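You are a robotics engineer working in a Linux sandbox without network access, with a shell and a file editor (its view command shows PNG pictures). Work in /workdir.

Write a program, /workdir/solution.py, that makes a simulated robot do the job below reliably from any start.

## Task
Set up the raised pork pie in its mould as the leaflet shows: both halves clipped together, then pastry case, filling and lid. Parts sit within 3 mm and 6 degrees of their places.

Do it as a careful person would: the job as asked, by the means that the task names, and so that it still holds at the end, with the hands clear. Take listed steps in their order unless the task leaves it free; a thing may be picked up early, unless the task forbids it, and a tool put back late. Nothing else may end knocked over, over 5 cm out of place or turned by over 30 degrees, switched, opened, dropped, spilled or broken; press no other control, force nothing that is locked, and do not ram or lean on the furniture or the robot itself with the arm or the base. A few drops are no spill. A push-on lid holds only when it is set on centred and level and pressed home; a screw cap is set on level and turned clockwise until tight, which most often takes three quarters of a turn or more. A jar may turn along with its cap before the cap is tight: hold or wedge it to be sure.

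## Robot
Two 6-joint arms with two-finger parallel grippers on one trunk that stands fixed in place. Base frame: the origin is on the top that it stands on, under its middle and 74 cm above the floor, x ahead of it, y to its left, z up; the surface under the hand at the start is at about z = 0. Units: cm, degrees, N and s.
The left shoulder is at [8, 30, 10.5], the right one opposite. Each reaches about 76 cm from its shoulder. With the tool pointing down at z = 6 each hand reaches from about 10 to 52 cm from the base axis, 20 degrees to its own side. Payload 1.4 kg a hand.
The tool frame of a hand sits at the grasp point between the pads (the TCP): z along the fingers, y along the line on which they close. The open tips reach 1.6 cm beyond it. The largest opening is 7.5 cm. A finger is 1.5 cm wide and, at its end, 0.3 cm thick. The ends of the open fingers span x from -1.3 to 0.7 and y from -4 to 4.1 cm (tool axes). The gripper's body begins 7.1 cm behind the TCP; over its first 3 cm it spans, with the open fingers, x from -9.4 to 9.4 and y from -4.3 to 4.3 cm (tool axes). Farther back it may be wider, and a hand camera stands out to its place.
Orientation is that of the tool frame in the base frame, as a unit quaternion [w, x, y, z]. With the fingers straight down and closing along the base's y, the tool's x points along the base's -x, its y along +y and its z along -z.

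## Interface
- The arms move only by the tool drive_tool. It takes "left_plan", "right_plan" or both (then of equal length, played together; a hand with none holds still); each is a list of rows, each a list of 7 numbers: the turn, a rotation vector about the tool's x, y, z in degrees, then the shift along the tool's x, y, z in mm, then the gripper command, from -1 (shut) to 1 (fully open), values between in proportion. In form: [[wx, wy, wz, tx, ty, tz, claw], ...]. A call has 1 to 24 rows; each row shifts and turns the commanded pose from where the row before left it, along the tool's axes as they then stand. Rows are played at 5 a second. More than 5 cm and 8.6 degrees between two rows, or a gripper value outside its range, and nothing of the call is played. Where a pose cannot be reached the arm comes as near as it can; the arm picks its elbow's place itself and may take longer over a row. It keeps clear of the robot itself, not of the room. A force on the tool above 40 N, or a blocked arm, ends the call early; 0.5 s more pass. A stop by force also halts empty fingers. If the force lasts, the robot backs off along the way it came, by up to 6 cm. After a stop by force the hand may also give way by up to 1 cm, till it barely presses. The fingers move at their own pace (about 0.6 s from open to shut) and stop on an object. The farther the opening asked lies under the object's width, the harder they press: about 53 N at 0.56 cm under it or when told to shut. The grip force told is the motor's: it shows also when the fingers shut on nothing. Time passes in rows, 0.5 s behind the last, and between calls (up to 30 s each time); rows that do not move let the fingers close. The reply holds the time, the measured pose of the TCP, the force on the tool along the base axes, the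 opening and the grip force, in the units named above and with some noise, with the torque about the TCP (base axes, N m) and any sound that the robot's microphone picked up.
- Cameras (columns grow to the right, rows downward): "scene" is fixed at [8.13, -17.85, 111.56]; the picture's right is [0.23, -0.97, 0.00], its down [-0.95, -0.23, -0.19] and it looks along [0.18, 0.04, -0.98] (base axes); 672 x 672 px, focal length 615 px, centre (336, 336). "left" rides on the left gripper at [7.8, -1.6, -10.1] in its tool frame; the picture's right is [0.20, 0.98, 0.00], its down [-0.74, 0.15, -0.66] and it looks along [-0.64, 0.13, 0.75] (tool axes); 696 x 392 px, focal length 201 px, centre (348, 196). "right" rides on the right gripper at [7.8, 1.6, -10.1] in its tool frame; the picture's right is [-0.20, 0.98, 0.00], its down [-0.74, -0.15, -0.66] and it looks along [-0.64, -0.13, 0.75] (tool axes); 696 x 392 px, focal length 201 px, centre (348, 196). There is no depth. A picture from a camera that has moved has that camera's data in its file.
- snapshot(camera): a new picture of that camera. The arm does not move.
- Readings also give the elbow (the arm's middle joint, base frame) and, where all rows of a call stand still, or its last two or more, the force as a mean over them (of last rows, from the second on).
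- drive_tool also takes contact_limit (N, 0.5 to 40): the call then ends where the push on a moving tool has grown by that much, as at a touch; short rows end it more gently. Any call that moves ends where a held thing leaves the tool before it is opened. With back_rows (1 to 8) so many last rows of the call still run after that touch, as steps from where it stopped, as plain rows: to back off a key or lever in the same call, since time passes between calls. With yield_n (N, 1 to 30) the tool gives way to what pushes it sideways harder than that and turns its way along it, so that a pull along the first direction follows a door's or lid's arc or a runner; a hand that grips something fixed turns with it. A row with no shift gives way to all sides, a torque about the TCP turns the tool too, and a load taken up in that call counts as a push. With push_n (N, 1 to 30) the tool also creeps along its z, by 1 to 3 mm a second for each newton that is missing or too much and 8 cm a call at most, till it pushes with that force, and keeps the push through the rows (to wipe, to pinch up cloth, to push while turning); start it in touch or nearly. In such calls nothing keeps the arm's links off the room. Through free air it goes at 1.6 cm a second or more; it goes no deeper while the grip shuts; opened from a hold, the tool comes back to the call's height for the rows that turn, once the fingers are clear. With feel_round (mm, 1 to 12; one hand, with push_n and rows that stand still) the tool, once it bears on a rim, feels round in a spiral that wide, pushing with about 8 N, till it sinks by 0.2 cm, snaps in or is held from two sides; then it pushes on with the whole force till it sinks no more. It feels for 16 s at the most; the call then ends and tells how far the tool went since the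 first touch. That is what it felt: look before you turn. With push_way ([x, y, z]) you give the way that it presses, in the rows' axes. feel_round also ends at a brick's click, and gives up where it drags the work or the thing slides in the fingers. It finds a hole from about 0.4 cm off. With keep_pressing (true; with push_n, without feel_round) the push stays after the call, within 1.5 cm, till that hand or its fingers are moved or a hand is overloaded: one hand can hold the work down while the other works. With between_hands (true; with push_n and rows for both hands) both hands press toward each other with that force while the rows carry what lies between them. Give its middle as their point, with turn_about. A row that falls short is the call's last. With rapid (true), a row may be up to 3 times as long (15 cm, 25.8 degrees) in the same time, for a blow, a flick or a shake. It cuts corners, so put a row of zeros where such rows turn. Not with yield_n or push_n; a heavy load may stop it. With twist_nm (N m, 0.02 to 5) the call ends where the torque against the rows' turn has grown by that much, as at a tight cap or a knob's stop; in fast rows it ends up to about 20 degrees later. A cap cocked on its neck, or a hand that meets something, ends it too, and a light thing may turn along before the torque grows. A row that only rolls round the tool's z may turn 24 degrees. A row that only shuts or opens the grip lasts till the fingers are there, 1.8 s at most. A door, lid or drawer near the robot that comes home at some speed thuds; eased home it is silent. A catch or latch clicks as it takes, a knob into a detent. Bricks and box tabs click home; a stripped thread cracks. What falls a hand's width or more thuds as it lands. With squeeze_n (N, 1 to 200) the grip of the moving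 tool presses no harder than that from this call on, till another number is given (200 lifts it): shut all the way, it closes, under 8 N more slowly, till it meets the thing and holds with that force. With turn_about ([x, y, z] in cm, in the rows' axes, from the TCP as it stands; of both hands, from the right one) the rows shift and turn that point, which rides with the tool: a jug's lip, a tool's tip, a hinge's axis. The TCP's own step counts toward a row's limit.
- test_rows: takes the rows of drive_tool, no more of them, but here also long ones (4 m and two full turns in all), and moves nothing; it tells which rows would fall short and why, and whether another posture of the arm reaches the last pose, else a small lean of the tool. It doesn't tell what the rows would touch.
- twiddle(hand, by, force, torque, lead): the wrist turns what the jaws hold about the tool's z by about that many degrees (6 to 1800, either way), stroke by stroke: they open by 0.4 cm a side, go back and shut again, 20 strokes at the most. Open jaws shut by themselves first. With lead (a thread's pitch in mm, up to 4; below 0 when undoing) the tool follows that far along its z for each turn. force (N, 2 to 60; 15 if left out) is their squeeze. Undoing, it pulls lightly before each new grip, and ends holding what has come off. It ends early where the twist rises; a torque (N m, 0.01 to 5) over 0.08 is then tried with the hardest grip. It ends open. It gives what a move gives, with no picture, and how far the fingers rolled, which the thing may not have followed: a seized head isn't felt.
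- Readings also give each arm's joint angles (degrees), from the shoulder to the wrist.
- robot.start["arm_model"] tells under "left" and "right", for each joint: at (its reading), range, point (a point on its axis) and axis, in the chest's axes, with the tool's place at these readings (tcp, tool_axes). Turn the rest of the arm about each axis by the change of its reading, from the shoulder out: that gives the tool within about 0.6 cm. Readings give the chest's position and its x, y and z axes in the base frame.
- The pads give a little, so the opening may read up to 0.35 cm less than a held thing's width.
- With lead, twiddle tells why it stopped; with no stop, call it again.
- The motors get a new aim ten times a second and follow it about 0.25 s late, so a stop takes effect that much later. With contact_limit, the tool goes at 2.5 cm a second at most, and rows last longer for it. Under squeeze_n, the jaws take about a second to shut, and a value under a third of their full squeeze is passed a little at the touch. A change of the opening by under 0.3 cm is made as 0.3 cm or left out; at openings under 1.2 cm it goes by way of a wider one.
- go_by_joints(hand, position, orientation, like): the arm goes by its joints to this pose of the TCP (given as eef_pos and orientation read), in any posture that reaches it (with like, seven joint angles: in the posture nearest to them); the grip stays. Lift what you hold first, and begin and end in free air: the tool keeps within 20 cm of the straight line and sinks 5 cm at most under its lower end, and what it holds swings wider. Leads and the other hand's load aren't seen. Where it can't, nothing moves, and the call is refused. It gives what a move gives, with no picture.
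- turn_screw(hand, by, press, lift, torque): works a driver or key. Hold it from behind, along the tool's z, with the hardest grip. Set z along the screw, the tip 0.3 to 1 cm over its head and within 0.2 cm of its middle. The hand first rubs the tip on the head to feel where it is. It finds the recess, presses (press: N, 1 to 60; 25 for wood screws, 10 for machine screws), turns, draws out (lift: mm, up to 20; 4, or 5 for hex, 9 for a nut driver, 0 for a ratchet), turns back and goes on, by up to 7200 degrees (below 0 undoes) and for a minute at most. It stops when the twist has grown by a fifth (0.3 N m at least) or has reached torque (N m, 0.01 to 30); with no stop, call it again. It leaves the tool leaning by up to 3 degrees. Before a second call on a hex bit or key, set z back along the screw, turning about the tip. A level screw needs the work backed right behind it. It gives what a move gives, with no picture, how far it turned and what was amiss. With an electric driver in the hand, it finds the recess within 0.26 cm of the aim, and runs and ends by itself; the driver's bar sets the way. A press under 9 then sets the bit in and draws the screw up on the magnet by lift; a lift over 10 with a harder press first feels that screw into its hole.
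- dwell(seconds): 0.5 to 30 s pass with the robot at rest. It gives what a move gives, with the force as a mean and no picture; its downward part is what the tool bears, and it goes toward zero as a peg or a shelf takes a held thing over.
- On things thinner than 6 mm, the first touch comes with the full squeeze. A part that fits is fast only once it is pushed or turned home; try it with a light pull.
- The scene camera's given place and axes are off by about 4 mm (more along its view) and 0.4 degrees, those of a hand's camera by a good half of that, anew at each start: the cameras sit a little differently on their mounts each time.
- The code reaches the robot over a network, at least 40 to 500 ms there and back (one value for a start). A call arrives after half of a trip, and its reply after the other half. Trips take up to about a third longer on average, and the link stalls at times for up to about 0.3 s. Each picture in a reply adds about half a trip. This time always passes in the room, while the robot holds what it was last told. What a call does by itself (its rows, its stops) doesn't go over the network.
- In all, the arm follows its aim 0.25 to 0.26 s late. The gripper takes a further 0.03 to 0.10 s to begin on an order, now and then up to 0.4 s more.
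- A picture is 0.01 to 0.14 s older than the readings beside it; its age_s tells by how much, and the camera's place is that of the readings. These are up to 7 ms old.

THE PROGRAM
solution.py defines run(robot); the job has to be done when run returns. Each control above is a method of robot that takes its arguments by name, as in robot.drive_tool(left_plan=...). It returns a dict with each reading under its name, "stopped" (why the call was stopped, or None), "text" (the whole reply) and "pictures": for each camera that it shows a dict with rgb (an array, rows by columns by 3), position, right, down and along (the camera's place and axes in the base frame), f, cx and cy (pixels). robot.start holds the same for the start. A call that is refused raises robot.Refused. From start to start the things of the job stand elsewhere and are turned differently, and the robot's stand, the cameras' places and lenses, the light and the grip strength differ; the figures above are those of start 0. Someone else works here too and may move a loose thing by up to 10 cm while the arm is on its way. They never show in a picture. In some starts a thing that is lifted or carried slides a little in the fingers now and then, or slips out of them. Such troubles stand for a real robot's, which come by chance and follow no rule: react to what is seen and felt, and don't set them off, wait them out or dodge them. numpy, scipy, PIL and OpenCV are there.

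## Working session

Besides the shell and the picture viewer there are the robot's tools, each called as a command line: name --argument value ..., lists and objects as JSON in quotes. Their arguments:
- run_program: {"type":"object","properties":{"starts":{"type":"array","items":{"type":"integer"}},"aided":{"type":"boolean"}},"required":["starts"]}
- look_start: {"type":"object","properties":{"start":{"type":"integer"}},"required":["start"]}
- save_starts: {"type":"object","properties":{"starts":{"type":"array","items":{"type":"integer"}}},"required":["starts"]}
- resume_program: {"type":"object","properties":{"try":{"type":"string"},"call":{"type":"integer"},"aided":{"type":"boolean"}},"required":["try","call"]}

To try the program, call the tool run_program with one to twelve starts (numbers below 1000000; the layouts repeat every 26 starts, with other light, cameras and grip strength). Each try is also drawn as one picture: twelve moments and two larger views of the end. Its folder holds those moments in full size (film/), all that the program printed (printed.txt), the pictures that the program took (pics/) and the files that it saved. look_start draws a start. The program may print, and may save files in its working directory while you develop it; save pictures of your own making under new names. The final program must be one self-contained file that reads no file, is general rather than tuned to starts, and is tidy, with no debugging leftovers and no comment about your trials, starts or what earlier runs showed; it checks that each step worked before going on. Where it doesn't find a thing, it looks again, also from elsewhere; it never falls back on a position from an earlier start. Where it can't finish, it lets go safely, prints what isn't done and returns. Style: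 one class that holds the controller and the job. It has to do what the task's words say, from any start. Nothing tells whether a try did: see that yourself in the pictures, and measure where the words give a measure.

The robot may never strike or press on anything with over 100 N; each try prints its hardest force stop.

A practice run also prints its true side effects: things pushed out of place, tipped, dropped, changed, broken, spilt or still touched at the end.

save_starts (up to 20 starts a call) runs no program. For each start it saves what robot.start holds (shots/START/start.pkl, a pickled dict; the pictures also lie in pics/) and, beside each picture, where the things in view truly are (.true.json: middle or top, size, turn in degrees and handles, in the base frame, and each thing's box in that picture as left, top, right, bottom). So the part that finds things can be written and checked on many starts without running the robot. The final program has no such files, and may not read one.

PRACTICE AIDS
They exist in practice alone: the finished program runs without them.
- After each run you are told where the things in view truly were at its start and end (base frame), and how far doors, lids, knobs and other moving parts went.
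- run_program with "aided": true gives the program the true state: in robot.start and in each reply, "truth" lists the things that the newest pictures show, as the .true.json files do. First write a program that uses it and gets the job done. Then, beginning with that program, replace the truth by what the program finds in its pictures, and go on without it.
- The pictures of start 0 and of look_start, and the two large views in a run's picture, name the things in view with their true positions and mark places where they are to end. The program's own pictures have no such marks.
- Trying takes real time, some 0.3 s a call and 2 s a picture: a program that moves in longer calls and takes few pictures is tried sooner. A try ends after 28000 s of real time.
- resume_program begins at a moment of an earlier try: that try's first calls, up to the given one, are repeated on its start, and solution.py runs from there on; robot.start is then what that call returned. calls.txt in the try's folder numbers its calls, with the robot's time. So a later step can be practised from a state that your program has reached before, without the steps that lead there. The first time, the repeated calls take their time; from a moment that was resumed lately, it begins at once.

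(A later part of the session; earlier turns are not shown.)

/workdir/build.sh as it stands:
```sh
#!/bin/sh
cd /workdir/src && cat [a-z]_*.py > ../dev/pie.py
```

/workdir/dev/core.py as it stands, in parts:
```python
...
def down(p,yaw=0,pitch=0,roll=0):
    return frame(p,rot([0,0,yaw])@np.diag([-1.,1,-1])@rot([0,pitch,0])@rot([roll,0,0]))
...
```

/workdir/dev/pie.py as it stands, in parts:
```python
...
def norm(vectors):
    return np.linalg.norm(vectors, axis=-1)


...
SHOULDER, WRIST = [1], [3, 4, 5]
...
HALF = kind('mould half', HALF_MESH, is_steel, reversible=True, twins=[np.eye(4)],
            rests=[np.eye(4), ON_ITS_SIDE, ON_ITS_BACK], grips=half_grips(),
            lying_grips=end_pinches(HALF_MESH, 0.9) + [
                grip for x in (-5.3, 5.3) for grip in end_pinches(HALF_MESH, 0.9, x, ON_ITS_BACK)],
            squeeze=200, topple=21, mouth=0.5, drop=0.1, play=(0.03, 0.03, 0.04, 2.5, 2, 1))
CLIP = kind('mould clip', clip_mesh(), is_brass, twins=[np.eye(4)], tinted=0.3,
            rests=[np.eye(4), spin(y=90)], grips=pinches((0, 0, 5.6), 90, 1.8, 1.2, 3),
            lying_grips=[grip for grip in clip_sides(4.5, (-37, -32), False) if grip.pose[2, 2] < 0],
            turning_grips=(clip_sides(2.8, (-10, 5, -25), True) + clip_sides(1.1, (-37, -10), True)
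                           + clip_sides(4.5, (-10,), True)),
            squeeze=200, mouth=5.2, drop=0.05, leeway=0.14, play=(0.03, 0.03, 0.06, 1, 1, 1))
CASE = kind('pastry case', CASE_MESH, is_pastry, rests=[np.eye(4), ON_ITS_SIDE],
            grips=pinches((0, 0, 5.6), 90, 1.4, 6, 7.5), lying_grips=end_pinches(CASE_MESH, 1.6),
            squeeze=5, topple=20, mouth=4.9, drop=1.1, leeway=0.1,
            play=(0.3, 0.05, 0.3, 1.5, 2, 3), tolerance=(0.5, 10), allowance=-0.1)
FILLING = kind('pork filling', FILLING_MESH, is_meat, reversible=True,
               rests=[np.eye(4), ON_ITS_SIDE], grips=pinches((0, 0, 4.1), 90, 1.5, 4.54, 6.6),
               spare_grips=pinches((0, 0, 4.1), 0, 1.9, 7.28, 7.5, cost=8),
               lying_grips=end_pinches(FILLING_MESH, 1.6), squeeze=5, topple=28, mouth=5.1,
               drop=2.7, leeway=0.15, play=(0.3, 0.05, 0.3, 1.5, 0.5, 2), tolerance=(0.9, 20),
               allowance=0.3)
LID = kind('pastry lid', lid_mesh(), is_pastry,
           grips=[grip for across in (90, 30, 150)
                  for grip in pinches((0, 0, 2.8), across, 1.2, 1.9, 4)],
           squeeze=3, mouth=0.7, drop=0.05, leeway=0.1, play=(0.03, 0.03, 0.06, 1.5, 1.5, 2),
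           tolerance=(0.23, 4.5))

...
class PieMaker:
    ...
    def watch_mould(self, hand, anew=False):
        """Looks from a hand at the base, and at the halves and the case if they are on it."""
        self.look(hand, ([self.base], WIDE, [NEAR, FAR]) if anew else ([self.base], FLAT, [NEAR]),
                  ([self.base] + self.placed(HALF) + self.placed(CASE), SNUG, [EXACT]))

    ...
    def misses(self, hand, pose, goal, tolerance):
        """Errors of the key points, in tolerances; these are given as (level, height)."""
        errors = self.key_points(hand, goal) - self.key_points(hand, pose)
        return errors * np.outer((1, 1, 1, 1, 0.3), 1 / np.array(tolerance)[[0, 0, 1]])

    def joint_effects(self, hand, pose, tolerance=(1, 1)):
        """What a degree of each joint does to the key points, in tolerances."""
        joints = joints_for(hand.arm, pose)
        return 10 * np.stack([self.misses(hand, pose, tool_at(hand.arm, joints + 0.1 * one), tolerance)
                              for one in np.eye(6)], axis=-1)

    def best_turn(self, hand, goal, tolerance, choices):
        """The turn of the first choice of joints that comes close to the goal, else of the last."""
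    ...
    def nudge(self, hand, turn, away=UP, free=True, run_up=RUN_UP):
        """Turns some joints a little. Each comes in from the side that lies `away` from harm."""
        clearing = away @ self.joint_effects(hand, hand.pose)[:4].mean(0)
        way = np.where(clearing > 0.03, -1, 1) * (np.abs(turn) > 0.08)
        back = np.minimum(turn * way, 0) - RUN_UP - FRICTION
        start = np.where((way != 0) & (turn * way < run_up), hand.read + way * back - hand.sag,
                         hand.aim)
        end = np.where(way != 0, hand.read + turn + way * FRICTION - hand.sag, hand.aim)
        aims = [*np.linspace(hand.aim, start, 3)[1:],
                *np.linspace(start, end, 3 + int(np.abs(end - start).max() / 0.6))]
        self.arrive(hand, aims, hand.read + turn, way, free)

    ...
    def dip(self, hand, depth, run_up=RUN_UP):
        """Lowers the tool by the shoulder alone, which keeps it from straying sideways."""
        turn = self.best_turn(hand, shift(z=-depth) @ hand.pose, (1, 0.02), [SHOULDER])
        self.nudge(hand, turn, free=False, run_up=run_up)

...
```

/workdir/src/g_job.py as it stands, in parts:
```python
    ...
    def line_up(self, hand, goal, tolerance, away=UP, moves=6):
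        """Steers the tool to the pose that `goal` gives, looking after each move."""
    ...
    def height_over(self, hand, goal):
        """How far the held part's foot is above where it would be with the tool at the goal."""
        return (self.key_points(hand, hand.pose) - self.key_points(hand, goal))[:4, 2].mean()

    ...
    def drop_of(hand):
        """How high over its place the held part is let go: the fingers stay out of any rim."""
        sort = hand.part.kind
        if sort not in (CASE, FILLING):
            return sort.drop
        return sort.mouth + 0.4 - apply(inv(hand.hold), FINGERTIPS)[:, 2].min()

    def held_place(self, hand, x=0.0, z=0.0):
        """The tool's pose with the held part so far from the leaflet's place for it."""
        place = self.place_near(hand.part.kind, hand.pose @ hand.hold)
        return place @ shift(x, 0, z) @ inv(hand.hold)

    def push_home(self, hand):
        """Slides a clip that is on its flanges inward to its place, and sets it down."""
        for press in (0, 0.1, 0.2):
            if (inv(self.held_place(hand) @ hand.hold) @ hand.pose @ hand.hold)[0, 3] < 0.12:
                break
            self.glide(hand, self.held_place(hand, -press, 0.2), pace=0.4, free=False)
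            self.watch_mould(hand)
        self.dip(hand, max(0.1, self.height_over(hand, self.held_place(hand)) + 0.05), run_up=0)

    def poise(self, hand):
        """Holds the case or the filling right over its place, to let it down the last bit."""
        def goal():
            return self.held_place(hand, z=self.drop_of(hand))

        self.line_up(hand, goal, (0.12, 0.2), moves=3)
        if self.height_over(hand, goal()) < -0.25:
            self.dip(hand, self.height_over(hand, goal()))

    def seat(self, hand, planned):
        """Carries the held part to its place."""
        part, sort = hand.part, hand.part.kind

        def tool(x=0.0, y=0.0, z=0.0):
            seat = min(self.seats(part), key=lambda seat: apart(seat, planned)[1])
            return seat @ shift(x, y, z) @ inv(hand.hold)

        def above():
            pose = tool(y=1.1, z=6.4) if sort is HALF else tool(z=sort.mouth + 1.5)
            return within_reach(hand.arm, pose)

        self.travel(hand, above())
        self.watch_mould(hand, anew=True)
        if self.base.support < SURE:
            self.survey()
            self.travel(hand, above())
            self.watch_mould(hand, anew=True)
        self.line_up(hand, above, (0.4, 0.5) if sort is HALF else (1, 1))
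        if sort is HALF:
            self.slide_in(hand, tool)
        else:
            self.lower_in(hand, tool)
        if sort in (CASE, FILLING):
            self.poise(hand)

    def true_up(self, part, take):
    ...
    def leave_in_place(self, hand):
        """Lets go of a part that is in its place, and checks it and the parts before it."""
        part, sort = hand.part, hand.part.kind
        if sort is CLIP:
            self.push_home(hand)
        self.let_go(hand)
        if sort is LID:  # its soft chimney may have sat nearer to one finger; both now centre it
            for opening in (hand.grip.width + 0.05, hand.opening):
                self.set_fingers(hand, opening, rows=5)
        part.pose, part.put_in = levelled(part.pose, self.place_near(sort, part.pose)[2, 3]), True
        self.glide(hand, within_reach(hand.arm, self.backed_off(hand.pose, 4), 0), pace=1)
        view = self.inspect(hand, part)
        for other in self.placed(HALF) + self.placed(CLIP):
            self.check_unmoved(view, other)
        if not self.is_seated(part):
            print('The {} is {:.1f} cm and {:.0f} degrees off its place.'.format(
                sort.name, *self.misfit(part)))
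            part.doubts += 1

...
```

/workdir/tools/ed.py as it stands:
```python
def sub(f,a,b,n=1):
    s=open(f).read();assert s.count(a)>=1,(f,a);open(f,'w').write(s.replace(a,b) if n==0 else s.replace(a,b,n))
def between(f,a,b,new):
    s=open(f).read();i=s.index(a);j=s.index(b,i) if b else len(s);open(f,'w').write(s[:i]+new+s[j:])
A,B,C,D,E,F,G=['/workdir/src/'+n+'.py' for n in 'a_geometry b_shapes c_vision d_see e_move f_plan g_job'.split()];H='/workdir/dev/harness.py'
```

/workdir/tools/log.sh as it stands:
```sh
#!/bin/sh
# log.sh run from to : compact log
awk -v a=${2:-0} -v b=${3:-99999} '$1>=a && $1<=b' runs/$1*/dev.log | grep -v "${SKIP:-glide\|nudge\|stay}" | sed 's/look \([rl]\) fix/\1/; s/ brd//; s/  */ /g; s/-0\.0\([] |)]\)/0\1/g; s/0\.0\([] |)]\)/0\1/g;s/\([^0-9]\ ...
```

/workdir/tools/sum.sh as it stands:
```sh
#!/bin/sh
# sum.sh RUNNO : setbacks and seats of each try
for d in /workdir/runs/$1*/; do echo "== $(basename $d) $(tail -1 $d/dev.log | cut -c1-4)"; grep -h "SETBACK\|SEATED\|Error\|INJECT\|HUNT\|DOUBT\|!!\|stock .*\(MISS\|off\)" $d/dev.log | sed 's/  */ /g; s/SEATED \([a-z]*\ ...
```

```bash
cd /workdir && PYTHONPATH=tools python3 - <<'EOF'
from ed import *
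sub(E,'''        """Turns some joints a little. Each comes in from the side that lies `away` from harm."""
        clearing = away @ self.joint_effects(hand, hand.pose)[:4].mean(0)
        way = np.where(clearing > 0.03, -1, 1) * (np.abs(turn) > 0.08)
''','''        """Turns some joints a little. Each comes in from the side that lies `away` from harm.

        With no such side, they turn straight from where they are.
        """
        clearing = -turn if away is None else away @ self.joint_effects(hand, hand.pose)[:4].mean(0)
        way = np.where(clearing > 0.03, -1, 1) * (np.abs(turn) > 0.08)
''')
between(G,'    def push_home(self, hand):','    def poise','''    def trim(self, hand):
        """Steers a clip or the lid, which is all but down, by the wrist, and sets it down.

        A clip is pushed a little too far inward, so that the flanges stop it.
        """
        def goal(z):
            return self.held_place(hand, -0.08 * (hand.part.kind is CLIP), z)

        for _ in range(4):
            if norm(self.misses(hand, hand.pose, goal(0), (0.11, 9))).max() < 1:
                break
            if self.height_over(hand, goal(0)) < 0.1:
                self.dip(hand, self.height_over(hand, goal(0.25)), run_up=0)
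            turn = self.best_turn(hand, goal(0.25), (0.1, 1), [WRIST])
            self.nudge(hand, turn, away=None, free=False, run_up=0)
            self.watch_mould(hand)
        self.dip(hand, max(0.1, self.height_over(hand, goal(0)) + 0.05), run_up=0)

''')
sub(G,'''        if sort is CLIP:
            self.push_home(hand)
''','''        if sort in (CLIP, LID):
            self.trim(hand)
''')
sub(G,"self.line_up(hand, goal, (0.12, 0.2), moves=3)","self.line_up(hand, goal, (0.12, 0.25), moves=3 if hand.part.kind is CASE else 6)")
sub(B,"squeeze=200, mouth=5.2, drop=0.05, leeway=0.14, play=(0.03, 0.03, 0.06, 1, 1, 1))","squeeze=200, mouth=5.2, drop=0.25, leeway=0.14, play=(0.03, 0.03, 0.06, 1, 1, 1),\n            tolerance=(0.21, 4.5))")
sub(B,"squeeze=3, mouth=0.7, drop=0.05,","squeeze=3, mouth=0.7, drop=0.2,")
sub(B,"tolerance=(0.23, 4.5))","tolerance=(0.19, 4.5))")
EOF
grep -n "probe" src/g_job.py; S='s/ base \S*\[[^]]*\]//g; s/ half \S*\[[^]]*\]//g'; SKIP="stay" W=400 tools/log.sh 031_start121 305 328 | sed "$S" | cut -c1-150;  SKIP="stay" W=400 tools/log.sh 031_start121 250 262 | sed "$S" | cut -c1-150; SKIP="stay" W=400 tools/log.sh 031_start123 352 377 | sed "$S" | cut -c1-150
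```

```text
126:        out, probe = 0.25 * (sort is CLIP), sort.mouth - 0.6
130:            self.dip(hand, self.height_over(hand, tool(z=probe)))
133:            if self.height_over(hand, tool(z=probe)) < 0.3:
140:        for height in np.linspace(probe, drop, 1 + max(1, round((probe - drop) / 1.8)))[1:]:
305 fingers 0 -> 1.71 2.3 N
306 glide r 1 [ 33. -27. 8.] miss [-.07 -.09 -.11]
307 r .04 .85 held .48 at [20.14 -.60 3.62|-.2 0 .1] e(0 .1 -.1 0 0/0) Fz-1.7
309 glide r 4 [34. -7. 13.] miss [-.11 -.22 .15]
310 r .15 .88 held .49 at [.17 -.25 7.98|-.4 -.2 -.8] e(-.1 -.1 0 0 0/0) Fz-.8 case .60/.4[-.04 .11 -1.2]
311 glide r 1 [34. -7. 12.] miss [ . -.11 -.16]
312 r .09 .88 held .49 at [.01 .01 6.69|.8 .5 -.3] e(-.1 0 0 -0 1/1) Fz-.6 case .52/.4[-.07 .12 -1.2]
313 nudge J3 -.27(+.16) J4 .00(-.33) J6 .00(-.17)
314 nudge J2 -.19(-.31) J4 .21(-.27) J5 .08(-.25)
315 nudge J2 .00(+.18) J3 .22(-.03) J4 .00(+.28) J5 .31(+.02)
316 r .05 .89 held .49 at [.06 .05 6.85|1.2 .6 -.1] e(-.2 -.1 -.1 -0 1/2) Fz-.8 case .55/.4[-.08 .13 -1.2]
317 nudge J4 -.23(+.26) J6 .68(-.38)
318 nudge J4 -.19(-.00) J5 .00(+.22) J6 .62(-.01)
319 r .07 .86 held .48 at [-.09 .10 6.79|1.1 .8 -.9] e(-.1 0 0 0 1/2) Fz-.2 case .57/.4[-.05 .12 -1.2]
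320 nudge J2 1.77(-.12)
321 r .04 .89 held .45 at [-.02 .07 5.78|.2 -.3 -1.4] e(-.1 -.1 0 -0 0/0) Fz-.5 case .55/.2[-.02 .15 -1.3]
322 glide r 1 [34. -7. 10.] miss [ .06 -.04 .03]
323 r .01 .87 held .44 at [.01 .13 5.68|-.2 0 -.4] e(-.2 0 0 -0 0/0) Fz.1 case .46/.2[.00 .16 -1.3]
324 fingers 3.1 -> 3.1 0 N
325 fingers 1.95 -> 1.82 .7 N
326 fingers 3.1 -> 3.11 0 N
327 glide r 1 [34. -7. 14.] miss [.23 .12 .21]
328 r .01 .89 e(.1 0 -.1 0 0/0)
328 inspect lid .55 [-.02 .25 7.09|-.1 0 -.4] e(0 0 -.1 1 0/0)
328 unmoved half s.40 [.12 .21 .30|.1 0 -1.7]
328 unmoved half s.44 [-.04 -.01 .30|0 0 179.8]
328 unmoved clip s.53 [6.33 .10 .30|.1 0 -.5]
328 unmoved clip s.59 [-6.19 .02 .30|-.1 -.1 177.9]
328 SEATED lid True s.45 .15 .4 [-.01 .15 5.60|0 0 -.4] TRUE hal(-.1 .15 0 0/0) hal(0 .05 0 1/0) cli(.15 .2 0 0/0) cli(-.05 .1 0 0/0) cas(0 .1 0 -1/0)
250 nudge J2 .77(-.23) J6 .00(+.18)
251 fingers 5.74 -> 5.69 .2 N
252 glide r 1 [ 43. -21. 10.] miss [ .11 -.07 .09]
254 glide r 3 [ 1. -57. 16.] miss [ .23 -.12 .02]
255 stock
255 take filling right 2.7 [-.49 .00 4.20|0 -20 0] [ 10. 22. 93. 58. -19. -69.]
257 glide r 3 [ 43. -22. 12.] miss [-.09 -.09 -.08]
258 r .19 .89
258 inspect filling .51 [15.01 8.99 1.50|0 0 170.8] e(.1 .2 0 -1 0/0)
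258 take filling right 2.7 [-.49 .00 4.20|0 -20 0] [ 10. 22. 92. 59. -19. -70.]
259 glide r 1 [ 43. -22. 9.] miss [-.01 .06 .04]
260 r .09 .85 filling .00/1.0[15.01 8.99 170.8] e(-.2 -7.3 0 1 0/0)
260 SETBACK the pork filling is not where it was
261 glide r 1 [ 43. -22. 13.] miss [ .03 -.02 -.07]
352 nudge J2 1.65(-.77) J3 .00(+.23) J4 .00(-.39) J5 .00(+.17)
353 r .08 .92 held .67 at [-.06 .09 6.25|.4 -.2 179.9] e(0 0 0 -1 0/1) Fz-1.5 case .69/.5[-.12 .05 .1]
354 nudge J2 -.94(-.50)
355 r .06 .91 held .66 at [-.03 .09 7.19|1.8 -1.5 179.9] e(0 0 0 -1 1/1) Fz-.9 case .69/.5[-.12 .05 .1]
356 nudge J2 .39(-.49) J3 .00(-.20) J4 .00(+.19)
357 nudge J2 .60(-.11) J4 .00(-.18) J5 .00(-.16)
358 r .05 .90 held .66 at [-.01 .11 6.94|1.3 -1.4 180] e(0 0 0 -1 1/1) Fz-1.2 case .67/.5[-.12 .05 .1]
359 nudge J2 1.66(-.04)
360 r .05 .92 held .63 at [.03 .05 5.81|-.6 .5 179.9] e(0 0 .1 -1 0/1) Fz-1.6 case .68/.5[-.11 .04 .2]
361 glide r 1 [35. 3. 10.] miss [ .12 -.07 -.31]
362 r .10 .93 held .68 at [-.05 .00 3.74|.8 -1.1 -179.4] e(0 .2 0 -0 1/1) Fz1.0 case .70/.4[-.08 .07 .3]
363 nudge J2 -.48(-.13) J3 .00(+.90) J4 .16(-.92)
364 nudge J2 -.41(+.42) J5 .52(-.04) J6 1.08(-.11)
365 nudge J2 -.40(+.11) J3 .00(+.40)
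366 r .02 .93 held .66 at [.21 -.04 3.86|-.8 .8 179.3] e(0 .1 0 -1 1/1) Fz-1.5 case .55/.4[-.02 .07 .2]
367 nudge J3 -.42(+.31) J5 -.32(+.21)
368 nudge J3 -.47(+.28) J4 .00(+.21)
369 nudge J3 -.50(+.67)
370 r .03 .92 held .65 at [.25 -.09 3.92|-.9 1.3 179.4] e(0 .1 0 -1 1/1) Fz-2.3 case .58/.4[.02 .04 .1]
371 nudge J3 -.48(+.24) J5 -.29(+.10)
372 nudge J2 .00(+.18) J3 .00(-.28) J4 -.19(-.06) J6 -.84(-.28)
373 nudge J4 .32(+.39) J6 .00(+.45)
374 r .06 .93 held .68 at [.17 -.06 4.04|.6 -.9 -180] e(.1 0 0 -1 1/1) Fz-1.5 case .67/.4[.04 .01 .1]
375 fingers 5.74 -> 5.71 .1 N
376 glide r 1 [35. 3. 14.] miss [.32 .23 .9 ]
377 r .23 .92 e(0 .1 -.1 -0 0/0)
377 inspect filling .89 [.07 -.22 2.70|0 -.1 -179.0] e(-.1 .1 -.1 0 0/0)
377 unmoved half s.61 [.01 .15 .30|.1 0 -2.1]
377 unmoved half s.63 [.03 -.13 .30|0 .1 -179.2]
377 unmoved clip s.70 [6.29 .08 .30|0 0 1.4]
377 unmoved clip s.78 [-5.92 -.03 .30|0 0 -179.0]
377 SEATED filling True s.59 .28 1.0 [.13 -.25 1.20|0 0 -179.0] TRUE hal(0 -.05 0 0/0) hal(-.1 .05 0 0/0) cli(.15 0 0 0/0) cli(-.05 0 0 0/0) cas(.1 -.
```

```bash
cd /workdir && PYTHONPATH=tools python3 - <<'EOF'
from ed import *
between(G,'    def trim(self, hand):','    def seat(self','''    def trim(self, hand):
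        """Steers a part that is all but down by the wrist alone, which shoves nothing far.

        A clip is pushed a little too far inward, so that the flanges stop it.
        """
        for _ in range(5):
            goal = self.held_place(hand, -0.08 * (hand.part.kind is CLIP), self.drop_of(hand))
            if self.height_over(hand, goal) < -0.2:
                self.dip(hand, self.height_over(hand, goal))
            elif norm(self.misses(hand, hand.pose, goal, (0.11, 9))).max() > 1:
                turn = self.best_turn(hand, goal, (0.1, 1), [WRIST])
                self.nudge(hand, turn, away=None, free=False, run_up=0)
            else:
                return
            self.watch_mould(hand)

''')
sub(G,'''        if sort in (CASE, FILLING):
            self.poise(hand)
''','')
sub(G,'''        if sort in (CLIP, LID):
            self.trim(hand)
''','''        if sort is not HALF:
            self.trim(hand)
        if sort in (CLIP, LID):
            self.dip(hand, max(0.1, self.height_over(hand, self.held_place(hand)) + 0.05), run_up=0)
''')
sub(G,'''        """How high over its place the held part is let go: the fingers stay out of any rim."""''','''        """How high over its place the held part is trimmed: the fingers stay out of any rim."""''')
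EOF
./build.sh; sed -n '/def lower_in/,/def drop_of/p' src/g_job.py
```

```text
    def lower_in(self, hand, tool):
        """Finds the mouth of the held part's place with a short dip, then takes it down."""
        sort = hand.part.kind
        out, probe = 0.25 * (sort is CLIP), sort.mouth - 0.6
        for x, y in ((0, 0), (0, 0), (0.12, 0), (-0.12, 0), (0, 0.1), (0, -0.1)):
            self.line_up(hand, lambda: self.short_of(hand, tool(out + x, y, sort.mouth), -0.6 * UP,
                                                     SHOULDER), (sort.leeway, 0.2))
            self.dip(hand, self.height_over(hand, tool(z=probe)))
            hand.bumped = True
            self.watch_mould(hand)
            if self.height_over(hand, tool(z=probe)) < 0.3:
                break
            self.dip(hand, -0.7)
            self.watch_mould(hand)
        else:
            raise Setback(f'the {sort.name} does not go in')
        hand.sunk, drop = True, self.drop_of(hand)
        for height in np.linspace(probe, drop, 1 + max(1, round((probe - drop) / 1.8)))[1:]:
            self.glide(hand, tool(out, 0, height), pace=0.4, free=False)
            self.watch_mould(hand)
            if self.height_over(hand, tool(z=height)) > 0.5:
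                raise Setback(f'the {sort.name} sticks on its way down')

    @staticmethod
    def drop_of(hand):
```

run_program --starts '[126,127,129,104,105,106]' --aided true

```text
start 126: the program ran to its end; ended at 802 s after 293 calls; force stops 0; side effects: none; picture: runs/032_start126/film.png
truly, at the start (base frame, cm): mould half middle [25.7, 4.2, 4.1], turned 167.0 degrees; mould half middle [45.9, -12.1, 4.1], turned 80.0 degrees; mould clip middle [24.5, -9.0, 4.3], turned -90.0 degrees; mould clip middle [24.5, -35.0, 4.3], turned -90.0 degrees; pastry case middle [46.6, -30.8, 4.3], turned 90.0 degrees; pork filling middle [28.0, -54.2, 2.3], turned -1.0 degrees; pastry lid middle [33.5, -42.0, 3.7], turned -90.0 degrees
truly, at the end (base frame, cm): mould half middle [32.3, -21.9, 4.4], turned 90.0 degrees; mould clip middle [34.0, -28.1, 4.6], turned -90.0 degrees; mould clip middle [33.9, -15.9, 4.6], turned 91.0 degrees; pastry case middle [34.0, -21.8, 5.0], turned -89.0 degrees; pastry lid middle [34.1, -22.0, 8.6], turned -91.0 degrees
The pie is set up.

start 127: the program ran to its end; ended at 930 s after 391 calls; force stops 0; side effects: none; picture: runs/032_start127/film.png
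truly, at the start (base frame, cm): mould half middle [32.9, 19.6, 3.8], turned 43.0 degrees; mould half middle [45.8, 9.5, 4.1], turned 61.0 degrees; mould clip middle [24.5, 6.0, 4.3], turned -90.0 degrees; mould clip middle [24.5, -20.0, 4.3], turned -90.0 degrees; pastry case middle [43.8, -20.8, 4.3], turned -102.0 degrees; pork filling middle [15.3, -20.5, 2.3], turned 101.0 degrees; pastry lid middle [33.5, -27.0, 3.7], turned -90.0 degrees; mould base middle [34.0, -7.0, 1.9], turned -90.0 degrees; red prep board middle [34.0, -7.0, 1.8], turned -90.0 degrees; pork pie leaflet middle [63.8, -12.0, 13.3], turned -92.0 degrees
truly, at the end (base frame, cm): mould half middle [35.7, -7.1, 4.4], turned -90.0 degrees; mould half middle [32.2, -7.1, 4.4], turned 89.0 degrees; mould clip middle [33.9, -13.3, 4.6], turned -90.0 degrees; mould clip middle [34.0, -1.1, 4.6], turned 90.0 degrees; pastry case middle [33.9, -7.1, 5.0], turned -90.0 degrees; pork filling middle [33.8, -7.1, 4.8], turned -90.0 degrees; pastry lid middle [34.0, -7.0, 8.6], turned -89.0 degrees
The pie is set up.

start 129: the program ran to its end; ended at 957 s after 272 calls; force stops 0; side effects: gm meat is still touched; picture: runs/032_start129/film.png
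truly, at the start (base frame, cm): mould half middle [28.4, -7.4, 4.1], turned 82.0 degrees; mould half middle [36.7, -13.0, 4.1], turned -90.0 degrees; mould clip middle [19.5, -19.0, 4.3], turned -90.0 degrees; mould clip middle [19.5, -45.0, 4.3], turned -90.0 degrees; pastry case middle [40.5, -53.8, 4.3], turned 42.0 degrees; pork filling middle [10.8, -45.5, 2.3], turned 100.0 degrees; pastry lid middle [28.5, -52.0, 3.7], turned -90.0 degrees; mould base middle [29.0, -32.0, 1.9], turned -90.0 degrees; red prep board middle [29.0, -32.0, 1.8], turned -90.0 degrees
truly, at the end (base frame, cm): mould half middle [27.3, -32.0, 4.4], turned 89.0 degrees; mould half middle [30.7, -32.0, 4.4], turned -91.0 degrees; mould clip middle [28.8, -38.1, 4.6], turned -91.0 degrees; mould clip middle [29.1, -25.9, 4.6], turned 90.0 degrees; pastry case middle [28.9, -32.0, 5.0], turned -90.0 degrees; pork filling middle [10.9, -45.8, 5.4], turned 100.0 degrees; pastry lid middle [28.5, -52.0, 3.7], turned -90.0 degrees; mould base middle [29.0, -32.0, 1.9], turned -90.0 degrees; red prep board middle [29.0, -32.0, 1.8], turned -90.0 degrees
Setback: the pork filling is not where it was.
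Setback: the pork filling is not in sight.
Setback: the pork filling is not where it was.
FAILED RuntimeError('too many setbacks')

start 104: the program ran to its end; ended at 680 s after 279 calls; force stops 0; side effects: none; picture: runs/032_start104/film.png
truly, at the start (base frame, cm): mould half middle [28.0, -5.2, 4.1], turned -19.0 degrees; mould half middle [44.2, -12.6, 4.1], turned 18.0 degrees; mould clip middle [24.5, -14.0, 4.3], turned -90.0 degrees; mould clip middle [24.5, -40.0, 4.3], turned -90.0 degrees; pastry case middle [45.8, -46.5, 4.3], turned 142.0 degrees; pork filling middle [16.8, -48.5, 2.3], turned 92.0 degrees; pastry lid middle [33.5, -47.0, 3.7], turned -90.0 degrees; mould base middle [34.0, -27.0, 1.9], turned -90.0 degrees; red prep board middle [34.0, -27.0, 1.8], turned -90.0 degrees
truly, at the end (base frame, cm): mould half middle [32.3, -27.0, 4.4], turned 90.0 degrees; mould half middle [35.7, -27.0, 4.4], turned -90.0 degrees; mould clip middle [33.9, -33.1, 4.6], turned -90.0 degrees; mould clip middle [33.9, -20.9, 4.6], turned 90.0 degrees; pastry case middle [33.9, -27.0, 5.0], turned -90.0 degrees; pastry lid middle [34.0, -27.1, 8.6], turned -90.0 degrees
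The pie is set up.

start 105: the program ran to its end; ended at 915 s after 397 calls; force stops 0; side effects: none; picture: runs/032_start105/film.png
truly, at the start (base frame, cm): mould half middle [26.0, 23.8, 3.9], turned 76.0 degrees; mould half middle [40.5, 0.3, 4.1], turned 128.0 degrees; mould clip middle [19.5, 11.0, 4.3], turned -90.0 degrees; mould clip middle [19.5, -15.0, 4.3], turned -90.0 degrees; pastry case middle [41.2, -16.7, 4.3], turned 64.0 degrees; pork filling middle [37.9, -26.0, 3.6], turned 6.0 degrees; pastry lid middle [28.5, -22.0, 3.7], turned -90.0 degrees; mould base middle [29.0, -2.0, 1.9], turned -90.0 degrees; red prep board middle [29.0, -2.0, 1.8], turned -90.0 degrees; pork pie leaflet middle [57.8, -1.2, 13.3], turned -88.0 degrees
truly, at the end (base frame, cm): mould half middle [30.7, -1.9, 4.4], turned -90.0 degrees; mould half middle [27.3, -2.0, 4.4], turned 90.0 degrees; mould clip middle [29.0, 4.2, 4.6], turned 90.0 degrees; mould clip middle [29.0, -8.0, 4.6], turned -90.0 degrees; pastry case middle [28.9, -1.9, 5.0], turned 90.0 degrees; pork filling middle [28.8, -1.8, 4.8], turned 90.0 degrees; pastry lid middle [29.0, -1.9, 8.6], turned -89.0 degrees
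Setback: the mould clip has slipped out.
The mould clip is 0.2 cm and 2 degrees off its place.
Setback: the pork filling has slipped out.
The pie is set up.

start 106: the program ran to its end; ended at 971 s after 258 calls; force stops 0; side effects: none; picture: runs/032_start106/film.png
truly, at the start (base frame, cm): mould half middle [25.6, -2.9, 4.1], turned 14.0 degrees; mould half middle [39.4, -14.7, 4.1], turned -178.0 degrees; mould clip middle [19.5, -14.0, 4.3], turned -90.0 degrees; mould clip middle [19.5, -40.0, 4.3], turned -90.0 degrees; pastry case middle [40.7, -39.8, 4.3], turned 7.0 degrees; pork filling middle [11.6, -42.1, 2.3], turned 89.0 degrees; pastry lid middle [28.5, -47.0, 3.7], turned -90.0 degrees; mould base middle [29.0, -27.0, 1.9], turned -90.0 degrees; red prep board middle [29.0, -27.0, 1.8], turned -90.0 degrees
truly, at the end (base frame, cm): mould half middle [27.3, -26.9, 4.4], turned 91.0 degrees; mould half middle [30.6, -26.9, 4.4], turned -89.0 degrees; mould clip middle [29.0, -33.0, 4.6], turned -90.0 degrees; mould clip middle [28.8, -20.9, 4.6], turned 91.0 degrees; pastry case middle [29.0, -26.9, 5.0], turned 90.0 degrees; pork filling middle [11.6, -42.1, 2.3], turned 89.0 degrees; pastry lid middle [28.5, -47.0, 3.7], turned -90.0 degrees
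The mould clip is 0.2 cm and 0 degrees off its place.
Setback: the pork filling is not where it was.
Setback: the pork filling is not in sight.
Setback: the pork filling is not where it was.
Setback: the pork filling is not in sight.
FAILED RuntimeError('too many setbacks')
```

```bash
cd /workdir && W=260 tools/sum.sh 032; SKIP="stay\|nudge" W=170 tools/log.sh 032_start129 205 280 | grep -v "^[0-9]* *$"; 
```

```text
== 032_start104 279 
 36 half s.55 .09 1.3 [.00 -.08 .30|0 0 -178.7] T (0 .05 0 1/0)
 76 half s.49 .11 .8 [-.03 .10 .30|0 0 .8] T (0 -.05 0 1/0) (0 .05 0 1/0)
108 clip s.53 .09 .3 [6.10 -.07 .30|.1 -.1 -.2] T (-.05 -.1 0 0/0)
145 clip s.49 .10 1.1 [-6.05 -.01 .30|0 0 178.9] T (-.05 -.1 0 0/0) (.05 -.1 0 0/0)
182 case s.67 .07 .2 [-.04 .06 .70|.1 -.1 .1] T (0 .1 0 0/0)
241 filling s.53 .23 .8 [-.05 -.22 1.20|.2 .2 -179.2] T (0 -.3 .1 1/0)
276 lid s.51 .10 .3 [.09 -.04 5.60|.1 -.1 -.2] TRUE hal(0 -.05 0 0/0) hal(0 .05 0 0/0) cli(-.05 -.1 0 0/0) cli(.05 -.1 0 0/0) cas(0 -.1 0 0/0) fil(.1 -.2 .1 1/0) lid(.1 0 .1 0/0)
== 032_start105 397 
 35 half s.50 .10 .6 [-.07 .06 .30|.2 0 .5] T (0 -.05 0 1/0)
 69 half s.51 .13 .6 [-.11 -.02 .30|0 -.3 179.4] T (-.1 .05 0 -1/0) (0 .05 0 -1/0)
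 86 SETBACK the mould clip has slipped out
116 stock clip off [1. 1. .] 80 (90, 90)
143 stock clip off [. . .] -14 (0, 0)
176 SEATED clip False s.65 .22 1.7 [6.28 -.17 .30|.2 0 -1.7] T (.15 -.2 0 -1/0)
179 stock clip off [. . .] -14 (0, 0)
182 SEATED clip False s.66 .21 2.7 [6.27 -.17 .30|.2 0 -2.7] T (.15 -.2 0 -1/0)
200 clip s.62 .10 1.0 [6.05 -.01 .30|0 0 -1.0] T (-.15 0 0 0/0)
203 stock clip off [. . .] -14 (0, 0)
238 clip s.53 .09 .7 [-6.22 -.06 .30|0 0 179.3] T (-.05 0 0 1/0) (-.15 0 0 0/0)
275 case s.66 .06 .6 [-.06 -.01 .70|0 0 179.4] T (0 0 0 -1/0)
291 SETBACK the pork filling has slipped out
360 filling s.49 .40 .1 [-.33 -.22 1.20|0 0 179.9] T (-.2 -.2 .1 0/0)
394 lid s.50 .06 1.3 [-.06 -.00 5.60|.2 0 1.3] TRUE hal(-.1 .05 0 0/0) hal(0 -.05 0 0/0) cli(-.05 0 0 0/0) cli(-.15 0 0 0/0) cas(-.1 -.1 0 0/0) fil(-.2 -.2 .1 0/0) lid(-.1 0 .1 1/0)
== 032_start106 
 7 stock filling MISSING
 36 half s.59 .01 .4 [.01 -.01 .30|.1 -.1 .3] T (0 -.05 0 0/0)
 40 stock filling MISSING
 66 half s.62 .14 .6 [-.00 -.14 .30|.1 .2 -179.4] T (-.1 -.15 0 1/0) (0 .05 0 1/0)
 70 stock filling MISSING
107 SEATED clip False s.57 .22 .3 [5.93 .03 .30|0 0 -.3] T (-.25 0 0 0/0)
111 stock filling MISSING
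114 clip s.58 .19 2.0 [5.97 .03 .30|.1 -.1 -2.0] T (-.25 0 0 0/0)
117 stock filling MISSING
159 clip s.54 .08 .6 [-6.13 -.08 .30|0 0 179.4] T (-.15 0 0 0/0) (.05 -.2 0 1/0)
163 stock filling MISSING
190 case s.69 .15 .7 [-.15 .02 .70|.2 .2 -179.3] T (-.1 0 0 0/0)
194 stock filling MISSING
197 SETBACK the pork filling is not where it was
201 stock filling MISSING
201 HUNT filling
204 stock filling MISSING
207 stock filling MISSING
211 stock filling MISSING
217 stock filling MISSING
220 stock filling MISSING
224 stock filling MISSING
225 SETBACK the pork filling is not in sight
227 stock filling MISSING
230 SETBACK the pork filling is not where it was
234 stock filling MISSING
234 HUNT filling
237 stock filling MISSING
240 stock filling MISSING
244 stock filling MISSING
250 stock filling MISSING
253 stock filling MISSING
257 stock filling MISSING
258 SETBACK the pork filling is not in sight
 if s.setbacks>=s.cfg.get('max',7):raise RuntimeError('too many setbacks')
RuntimeError: too many setbacks
== 032_start126 293 
 37 half s.50 .15 .1 [.14 .06 .30|0 0 .1] T (-.1 .05 0 0/0)
 71 half s.50 .02 .6 [.01 -.01 .30|-.1 -.1 179.4] T (-.1 .05 0 0/0) (-.1 .05 0 0/0)
104 clip s.54 .06 4.0 [6.16 .06 .30|0 0 -4.0] T (-.05 0 0 0/0)
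141 clip s.46 .07 .8 [-6.08 .02 .30|0 0 179.2] T (-.05 0 0 0/0) (.05 -.1 0 1/0)
176 case s.68 .11 .1 [-.09 .06 .70|.1 .1 -180] T (-.1 .1 0 0/0)
238 filling s.51 .32 .8 [-.31 -.08 1.20|0 0 -179.2] T (-.2 -.1 .1 1/0)
290 lid s.50 .06 .2 [.00 .06 5.60|0 0 -.2] TRUE hal(-.1 .05 0 0/0) hal(-.1 -.05 0 0/0) cli(-.05 0 0 0/0) cli(.05 -.1 0 1/0) cas(-.2 0 0 1/0) fil(-.2 -.1 .1 1/0) lid(0 .1 .1 -1/0)
== 032_start127 391 
 7 stock clip off [1. 1. .] -1 (0, 0) case off [ 1. 1. -.] 1 (0, 0) filling off [ 1. 1. -.] -0 (90, 90) lid off [ 1. 1. -.] 0 (0, 0)
 51 half s.39 .07 .3 [-.06 .00 .30|.3 -.1 0] T (0 -.05 0 0/0)
 55 stock clip off [1. 1. .] -1 (0, 0) case off [ 1. 1. -.] 1 (0, 0) filling off [ 1. 1. -.] -0 (90, 90) lid off [ 1. 1. -.] 0 (0, 0)
102 half s.40 .02 .5 [-.03 -.02 .30|0 0 -179.5] T (0 .05 0 0/0) (-.1 -.15 0 0/0)
105 stock clip off [1. 1. .] -1 (0, 0) case off [ 1. 1. -.] 1 (0, 0) filling off [ 1. 1. -.] -0 (90, 90) lid off [ 1. 1. -.] 0 (0, 0)
137 clip s.54 .14 .5 [6.29 -.02 .30|0 0 -.5] T (.05 -.1 0 0/0)
140 stock clip off [1. 1. .] -1 (0, 0) case off [ 1. 1. -.] 1 (0, 0) filling off [ 1. 1. -.] -0 (90, 90) lid off [ 1. 1. -.] 0 (0, 0)
165 stock clip off [1. 1. .] 0 (0, 0) case off [ 1. 1. -.] 1 (0, 0) filling off [ 1. 1. -.] -0 (90, 90) lid off [ 1. 1. -.] 0 (0, 0)
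226 clip s.47 .08 3.3 [-6.08 -.02 .30|-.1 -.3 176.7] T (.05 -.1 0 0/0) (.05 0 0 0/0)
229 stock case off [ 1. 1. -.] 1 (0, 0) filling off [ 1. 1. -.] -0 (90, 90) lid off [ 1. 1. -.] 0 (0, 0)
273 case s.62 .07 0 [.01 .07 .70|0 0 -180] T (0 0 0 0/0)
276 stock filling off [ 1. 1. -.] -0 (90, 90) lid off [ 1. 1. -.] 0 (0, 0)
304 stock filling off [ 1. 1. -.] 10 (0, 0) lid off [ 1. 1. -.] 0 (0, 0)
348 filling s.42 .23 .9 [.14 -.18 1.20|-.1 -.3 179.2] T (0 -.2 .1 0/0)
351 stock lid off [ 1. 1. -.] 0 (0, 0)
388 lid s.48 .03 0 [.03 .01 5.60|0 0 0] TRUE hal(0 .05 0 0/0) hal(0 -.15 0 -1/0) cli(.05 -.1 0 0/0) cli(.15 0 0 0/0) cas(0 -.1 0 0/0) fil(0 -.2 .1 0/0) lid(-.1 0 .1 1/0)
== 032_start129 
 7 stock filling MISSING
 38 half s.49 .01 .3 [-.02 -.00 .30|.1 0 -.3] T (0 -.05 0 0/0)
 42 stock filling MISSING
 75 half s.48 .09 1.8 [-.01 -.07 .30|0 -.1 178.2] T (-.1 -.05 0 -2/0) (0 .05 0 -2/0)
 79 stock filling MISSING
117 clip s.56 .19 1.1 [6.13 -.19 .30|0 0 -1.1] T (-.05 -.2 0 -1/0)
121 stock filling MISSING
160 clip s.45 .12 .1 [-6.21 .10 .30|0 0 -179.9] T (-.05 -.2 0 -1/0) (.05 .1 0 0/0)
164 stock filling MISSING
200 case s.65 .10 .1 [.03 -.09 .70|.1 0 0] T (0 -.1 0 0/0)
203 stock filling MISSING
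206 SETBACK the pork filling is not where it was
210 stock filling MISSING
210 HUNT filling
213 stock filling MISSING
216 stock filling MISSING
220 stock filling MISSING
226 stock filling MISSING
229 stock filling MISSING
233 stock filling MISSING
234 SETBACK the pork filling is not in sight
236 stock filling MISSING
239 SETBACK the pork filling is not where it was
243 stock filling MISSING
243 HUNT filling
246 stock filling MISSING
249 stock filling MISSING
253 stock filling MISSING
 if s.setbacks>=s.cfg.get('max',7):raise RuntimeError('too many setbacks')
RuntimeError: too many setbacks
205 glide r 1 [ 29. -32. 12.] miss [.16 .14 .02]
206 r .26 .87 base .80/.6[.02 .03 0] e(0 0 -.1 0 0/0)
206 SETBACK the pork filling is not where it was
207 glide r 1 [ 29. -32. 16.] miss [.08 .03 .07]
209 glide r 2 [-11. -51. 16.] miss [-.4 .04 -.05]
210 stock filling MISSING
210 HUNT filling
212 glide r 1 [ 33. -30. 20.] miss [.35 .05 .19]
213 stock filling MISSING
214 r .19 .88
215 glide r 1 [23. -9. 20.] miss [ .22 -.1 -.17]
216 stock filling MISSING
217 r .19 .86
219 glide r 1 [ 23. -51. 20.] miss [-.09 .4 -.09]
220 stock filling MISSING
221 r .54 .86
223 glide r 2 [-11. -51. 16.] miss [-.3 -.05 -.12]
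225 glide l 2 [33. 30. 20.] miss [-.02 -.09 .39]
226 stock filling MISSING
227 l .14 .82
228 glide l 1 [23. 9. 20.] miss [-.16 .21 -.25]
229 stock filling MISSING
230 l .79 .86
232 glide l 1 [23. 51. 20.] miss [.09 .13 .29]
233 stock filling MISSING
234 l .00 .00
234 SETBACK the pork filling is not in sight
235 glide l 2 [ 1. 57. 16.] miss [ .22 -.19 -.21]
236 stock filling MISSING
236 take filling NONE
238 glide r 1 [ 29. -32. 12.] miss [.23 .12 .02]
239 r .07 .88 base .81/.6[.03 .02 0] e(0 0 -.1 0 0/0)
239 SETBACK the pork filling is not where it was
240 glide r 1 [ 30. -32. 16.] miss [ .2 -.03 -.06]
242 glide r 2 [-11. -51. 16.] miss [-.41 .1 -.05]
243 stock filling MISSING
243 HUNT filling
245 glide r 1 [ 33. -30. 20.] miss [.49 .04 .29]
246 stock filling MISSING
247 r .05 .88
248 glide r 1 [23. -9. 20.] miss [ .15 .03 -.07]
249 stock filling MISSING
250 r .06 .85
252 glide r 1 [ 23. -51. 20.] miss [-.32 .39 -.35]
253 stock filling MISSING
254 r .05 .87
256 glide r 2 [-11. -51. 16.] miss [-.37 -.02 -.25]
258 glide l 2 [33. 30. 20.] miss [-.11 .01 -.07]
259 stock
259 take filling right 1.3 [-.70 2.17 2.05|-90 0 0] aside [-73. -14. 136. 59. -. 8.]
261 glide l 2 [ 1. 57. 16.] miss [ .27 -.01 -.02]
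263 glide r 2 [ 11. -44. 10.] miss [-.14 .18 -.07]
264 r .49 .79
264 inspect filling .46 [13.02 -16.08 2.27|89.8 7.2 7.2] e(.1 .2 0 -1 90/90)
264 take filling right 1.3 [-.70 2.17 2.05|-90 0 0] aside [-73. -14. 136. 59. -. 8.]
265 glide r 1 [ 11. -44. 7.] miss [-.07 .09 -.14]
266 r .22 .72 filling .51/1.0[12.94 -16.09 9.2] e(.1 .2 0 -1 90/90)
267 glide r 1 [ 11. -44. 4.] miss [-.01 .01 -.1 ]
268 r .06 .58 filling .31/1.0[12.92 -16.08 9.5] e(.1 .2 0 -0 90/90)
269 r .20 .57 filling .33/1.0[13.07 -16.09 9.7] e(.1 .1 0 -0 90/90)
270 fingers 0 -> 4.02 3.8 N
271 glide r 1 [ 11. -44. 8.] miss [-.01 -.06 .12]
272 r .07 .78 held .45 at [13.24 -16.04 3.77|89.3 7.1 8.3] e(.1 .2 -.1 -0 89/90) Fz-1.3
272 Traceback (most recent call last):
```

```bash
cd /workdir; ls; wc -l src/*; ls runs | tail -12
```

```text
build.sh
dev
pics
runs
shots
solution.py
src
start0
stub.py
tools
   214 src/a_geometry.py
   312 src/b_shapes.py
   274 src/c_vision.py
   497 src/d_see.py
   256 src/e_move.py
   215 src/f_plan.py
   390 src/g_job.py
  2158 total
031_start113
031_start119
031_start121
031_start122
031_start123
031_start124
032_start104
032_start105
032_start106
032_start126
032_start127
032_start129
```

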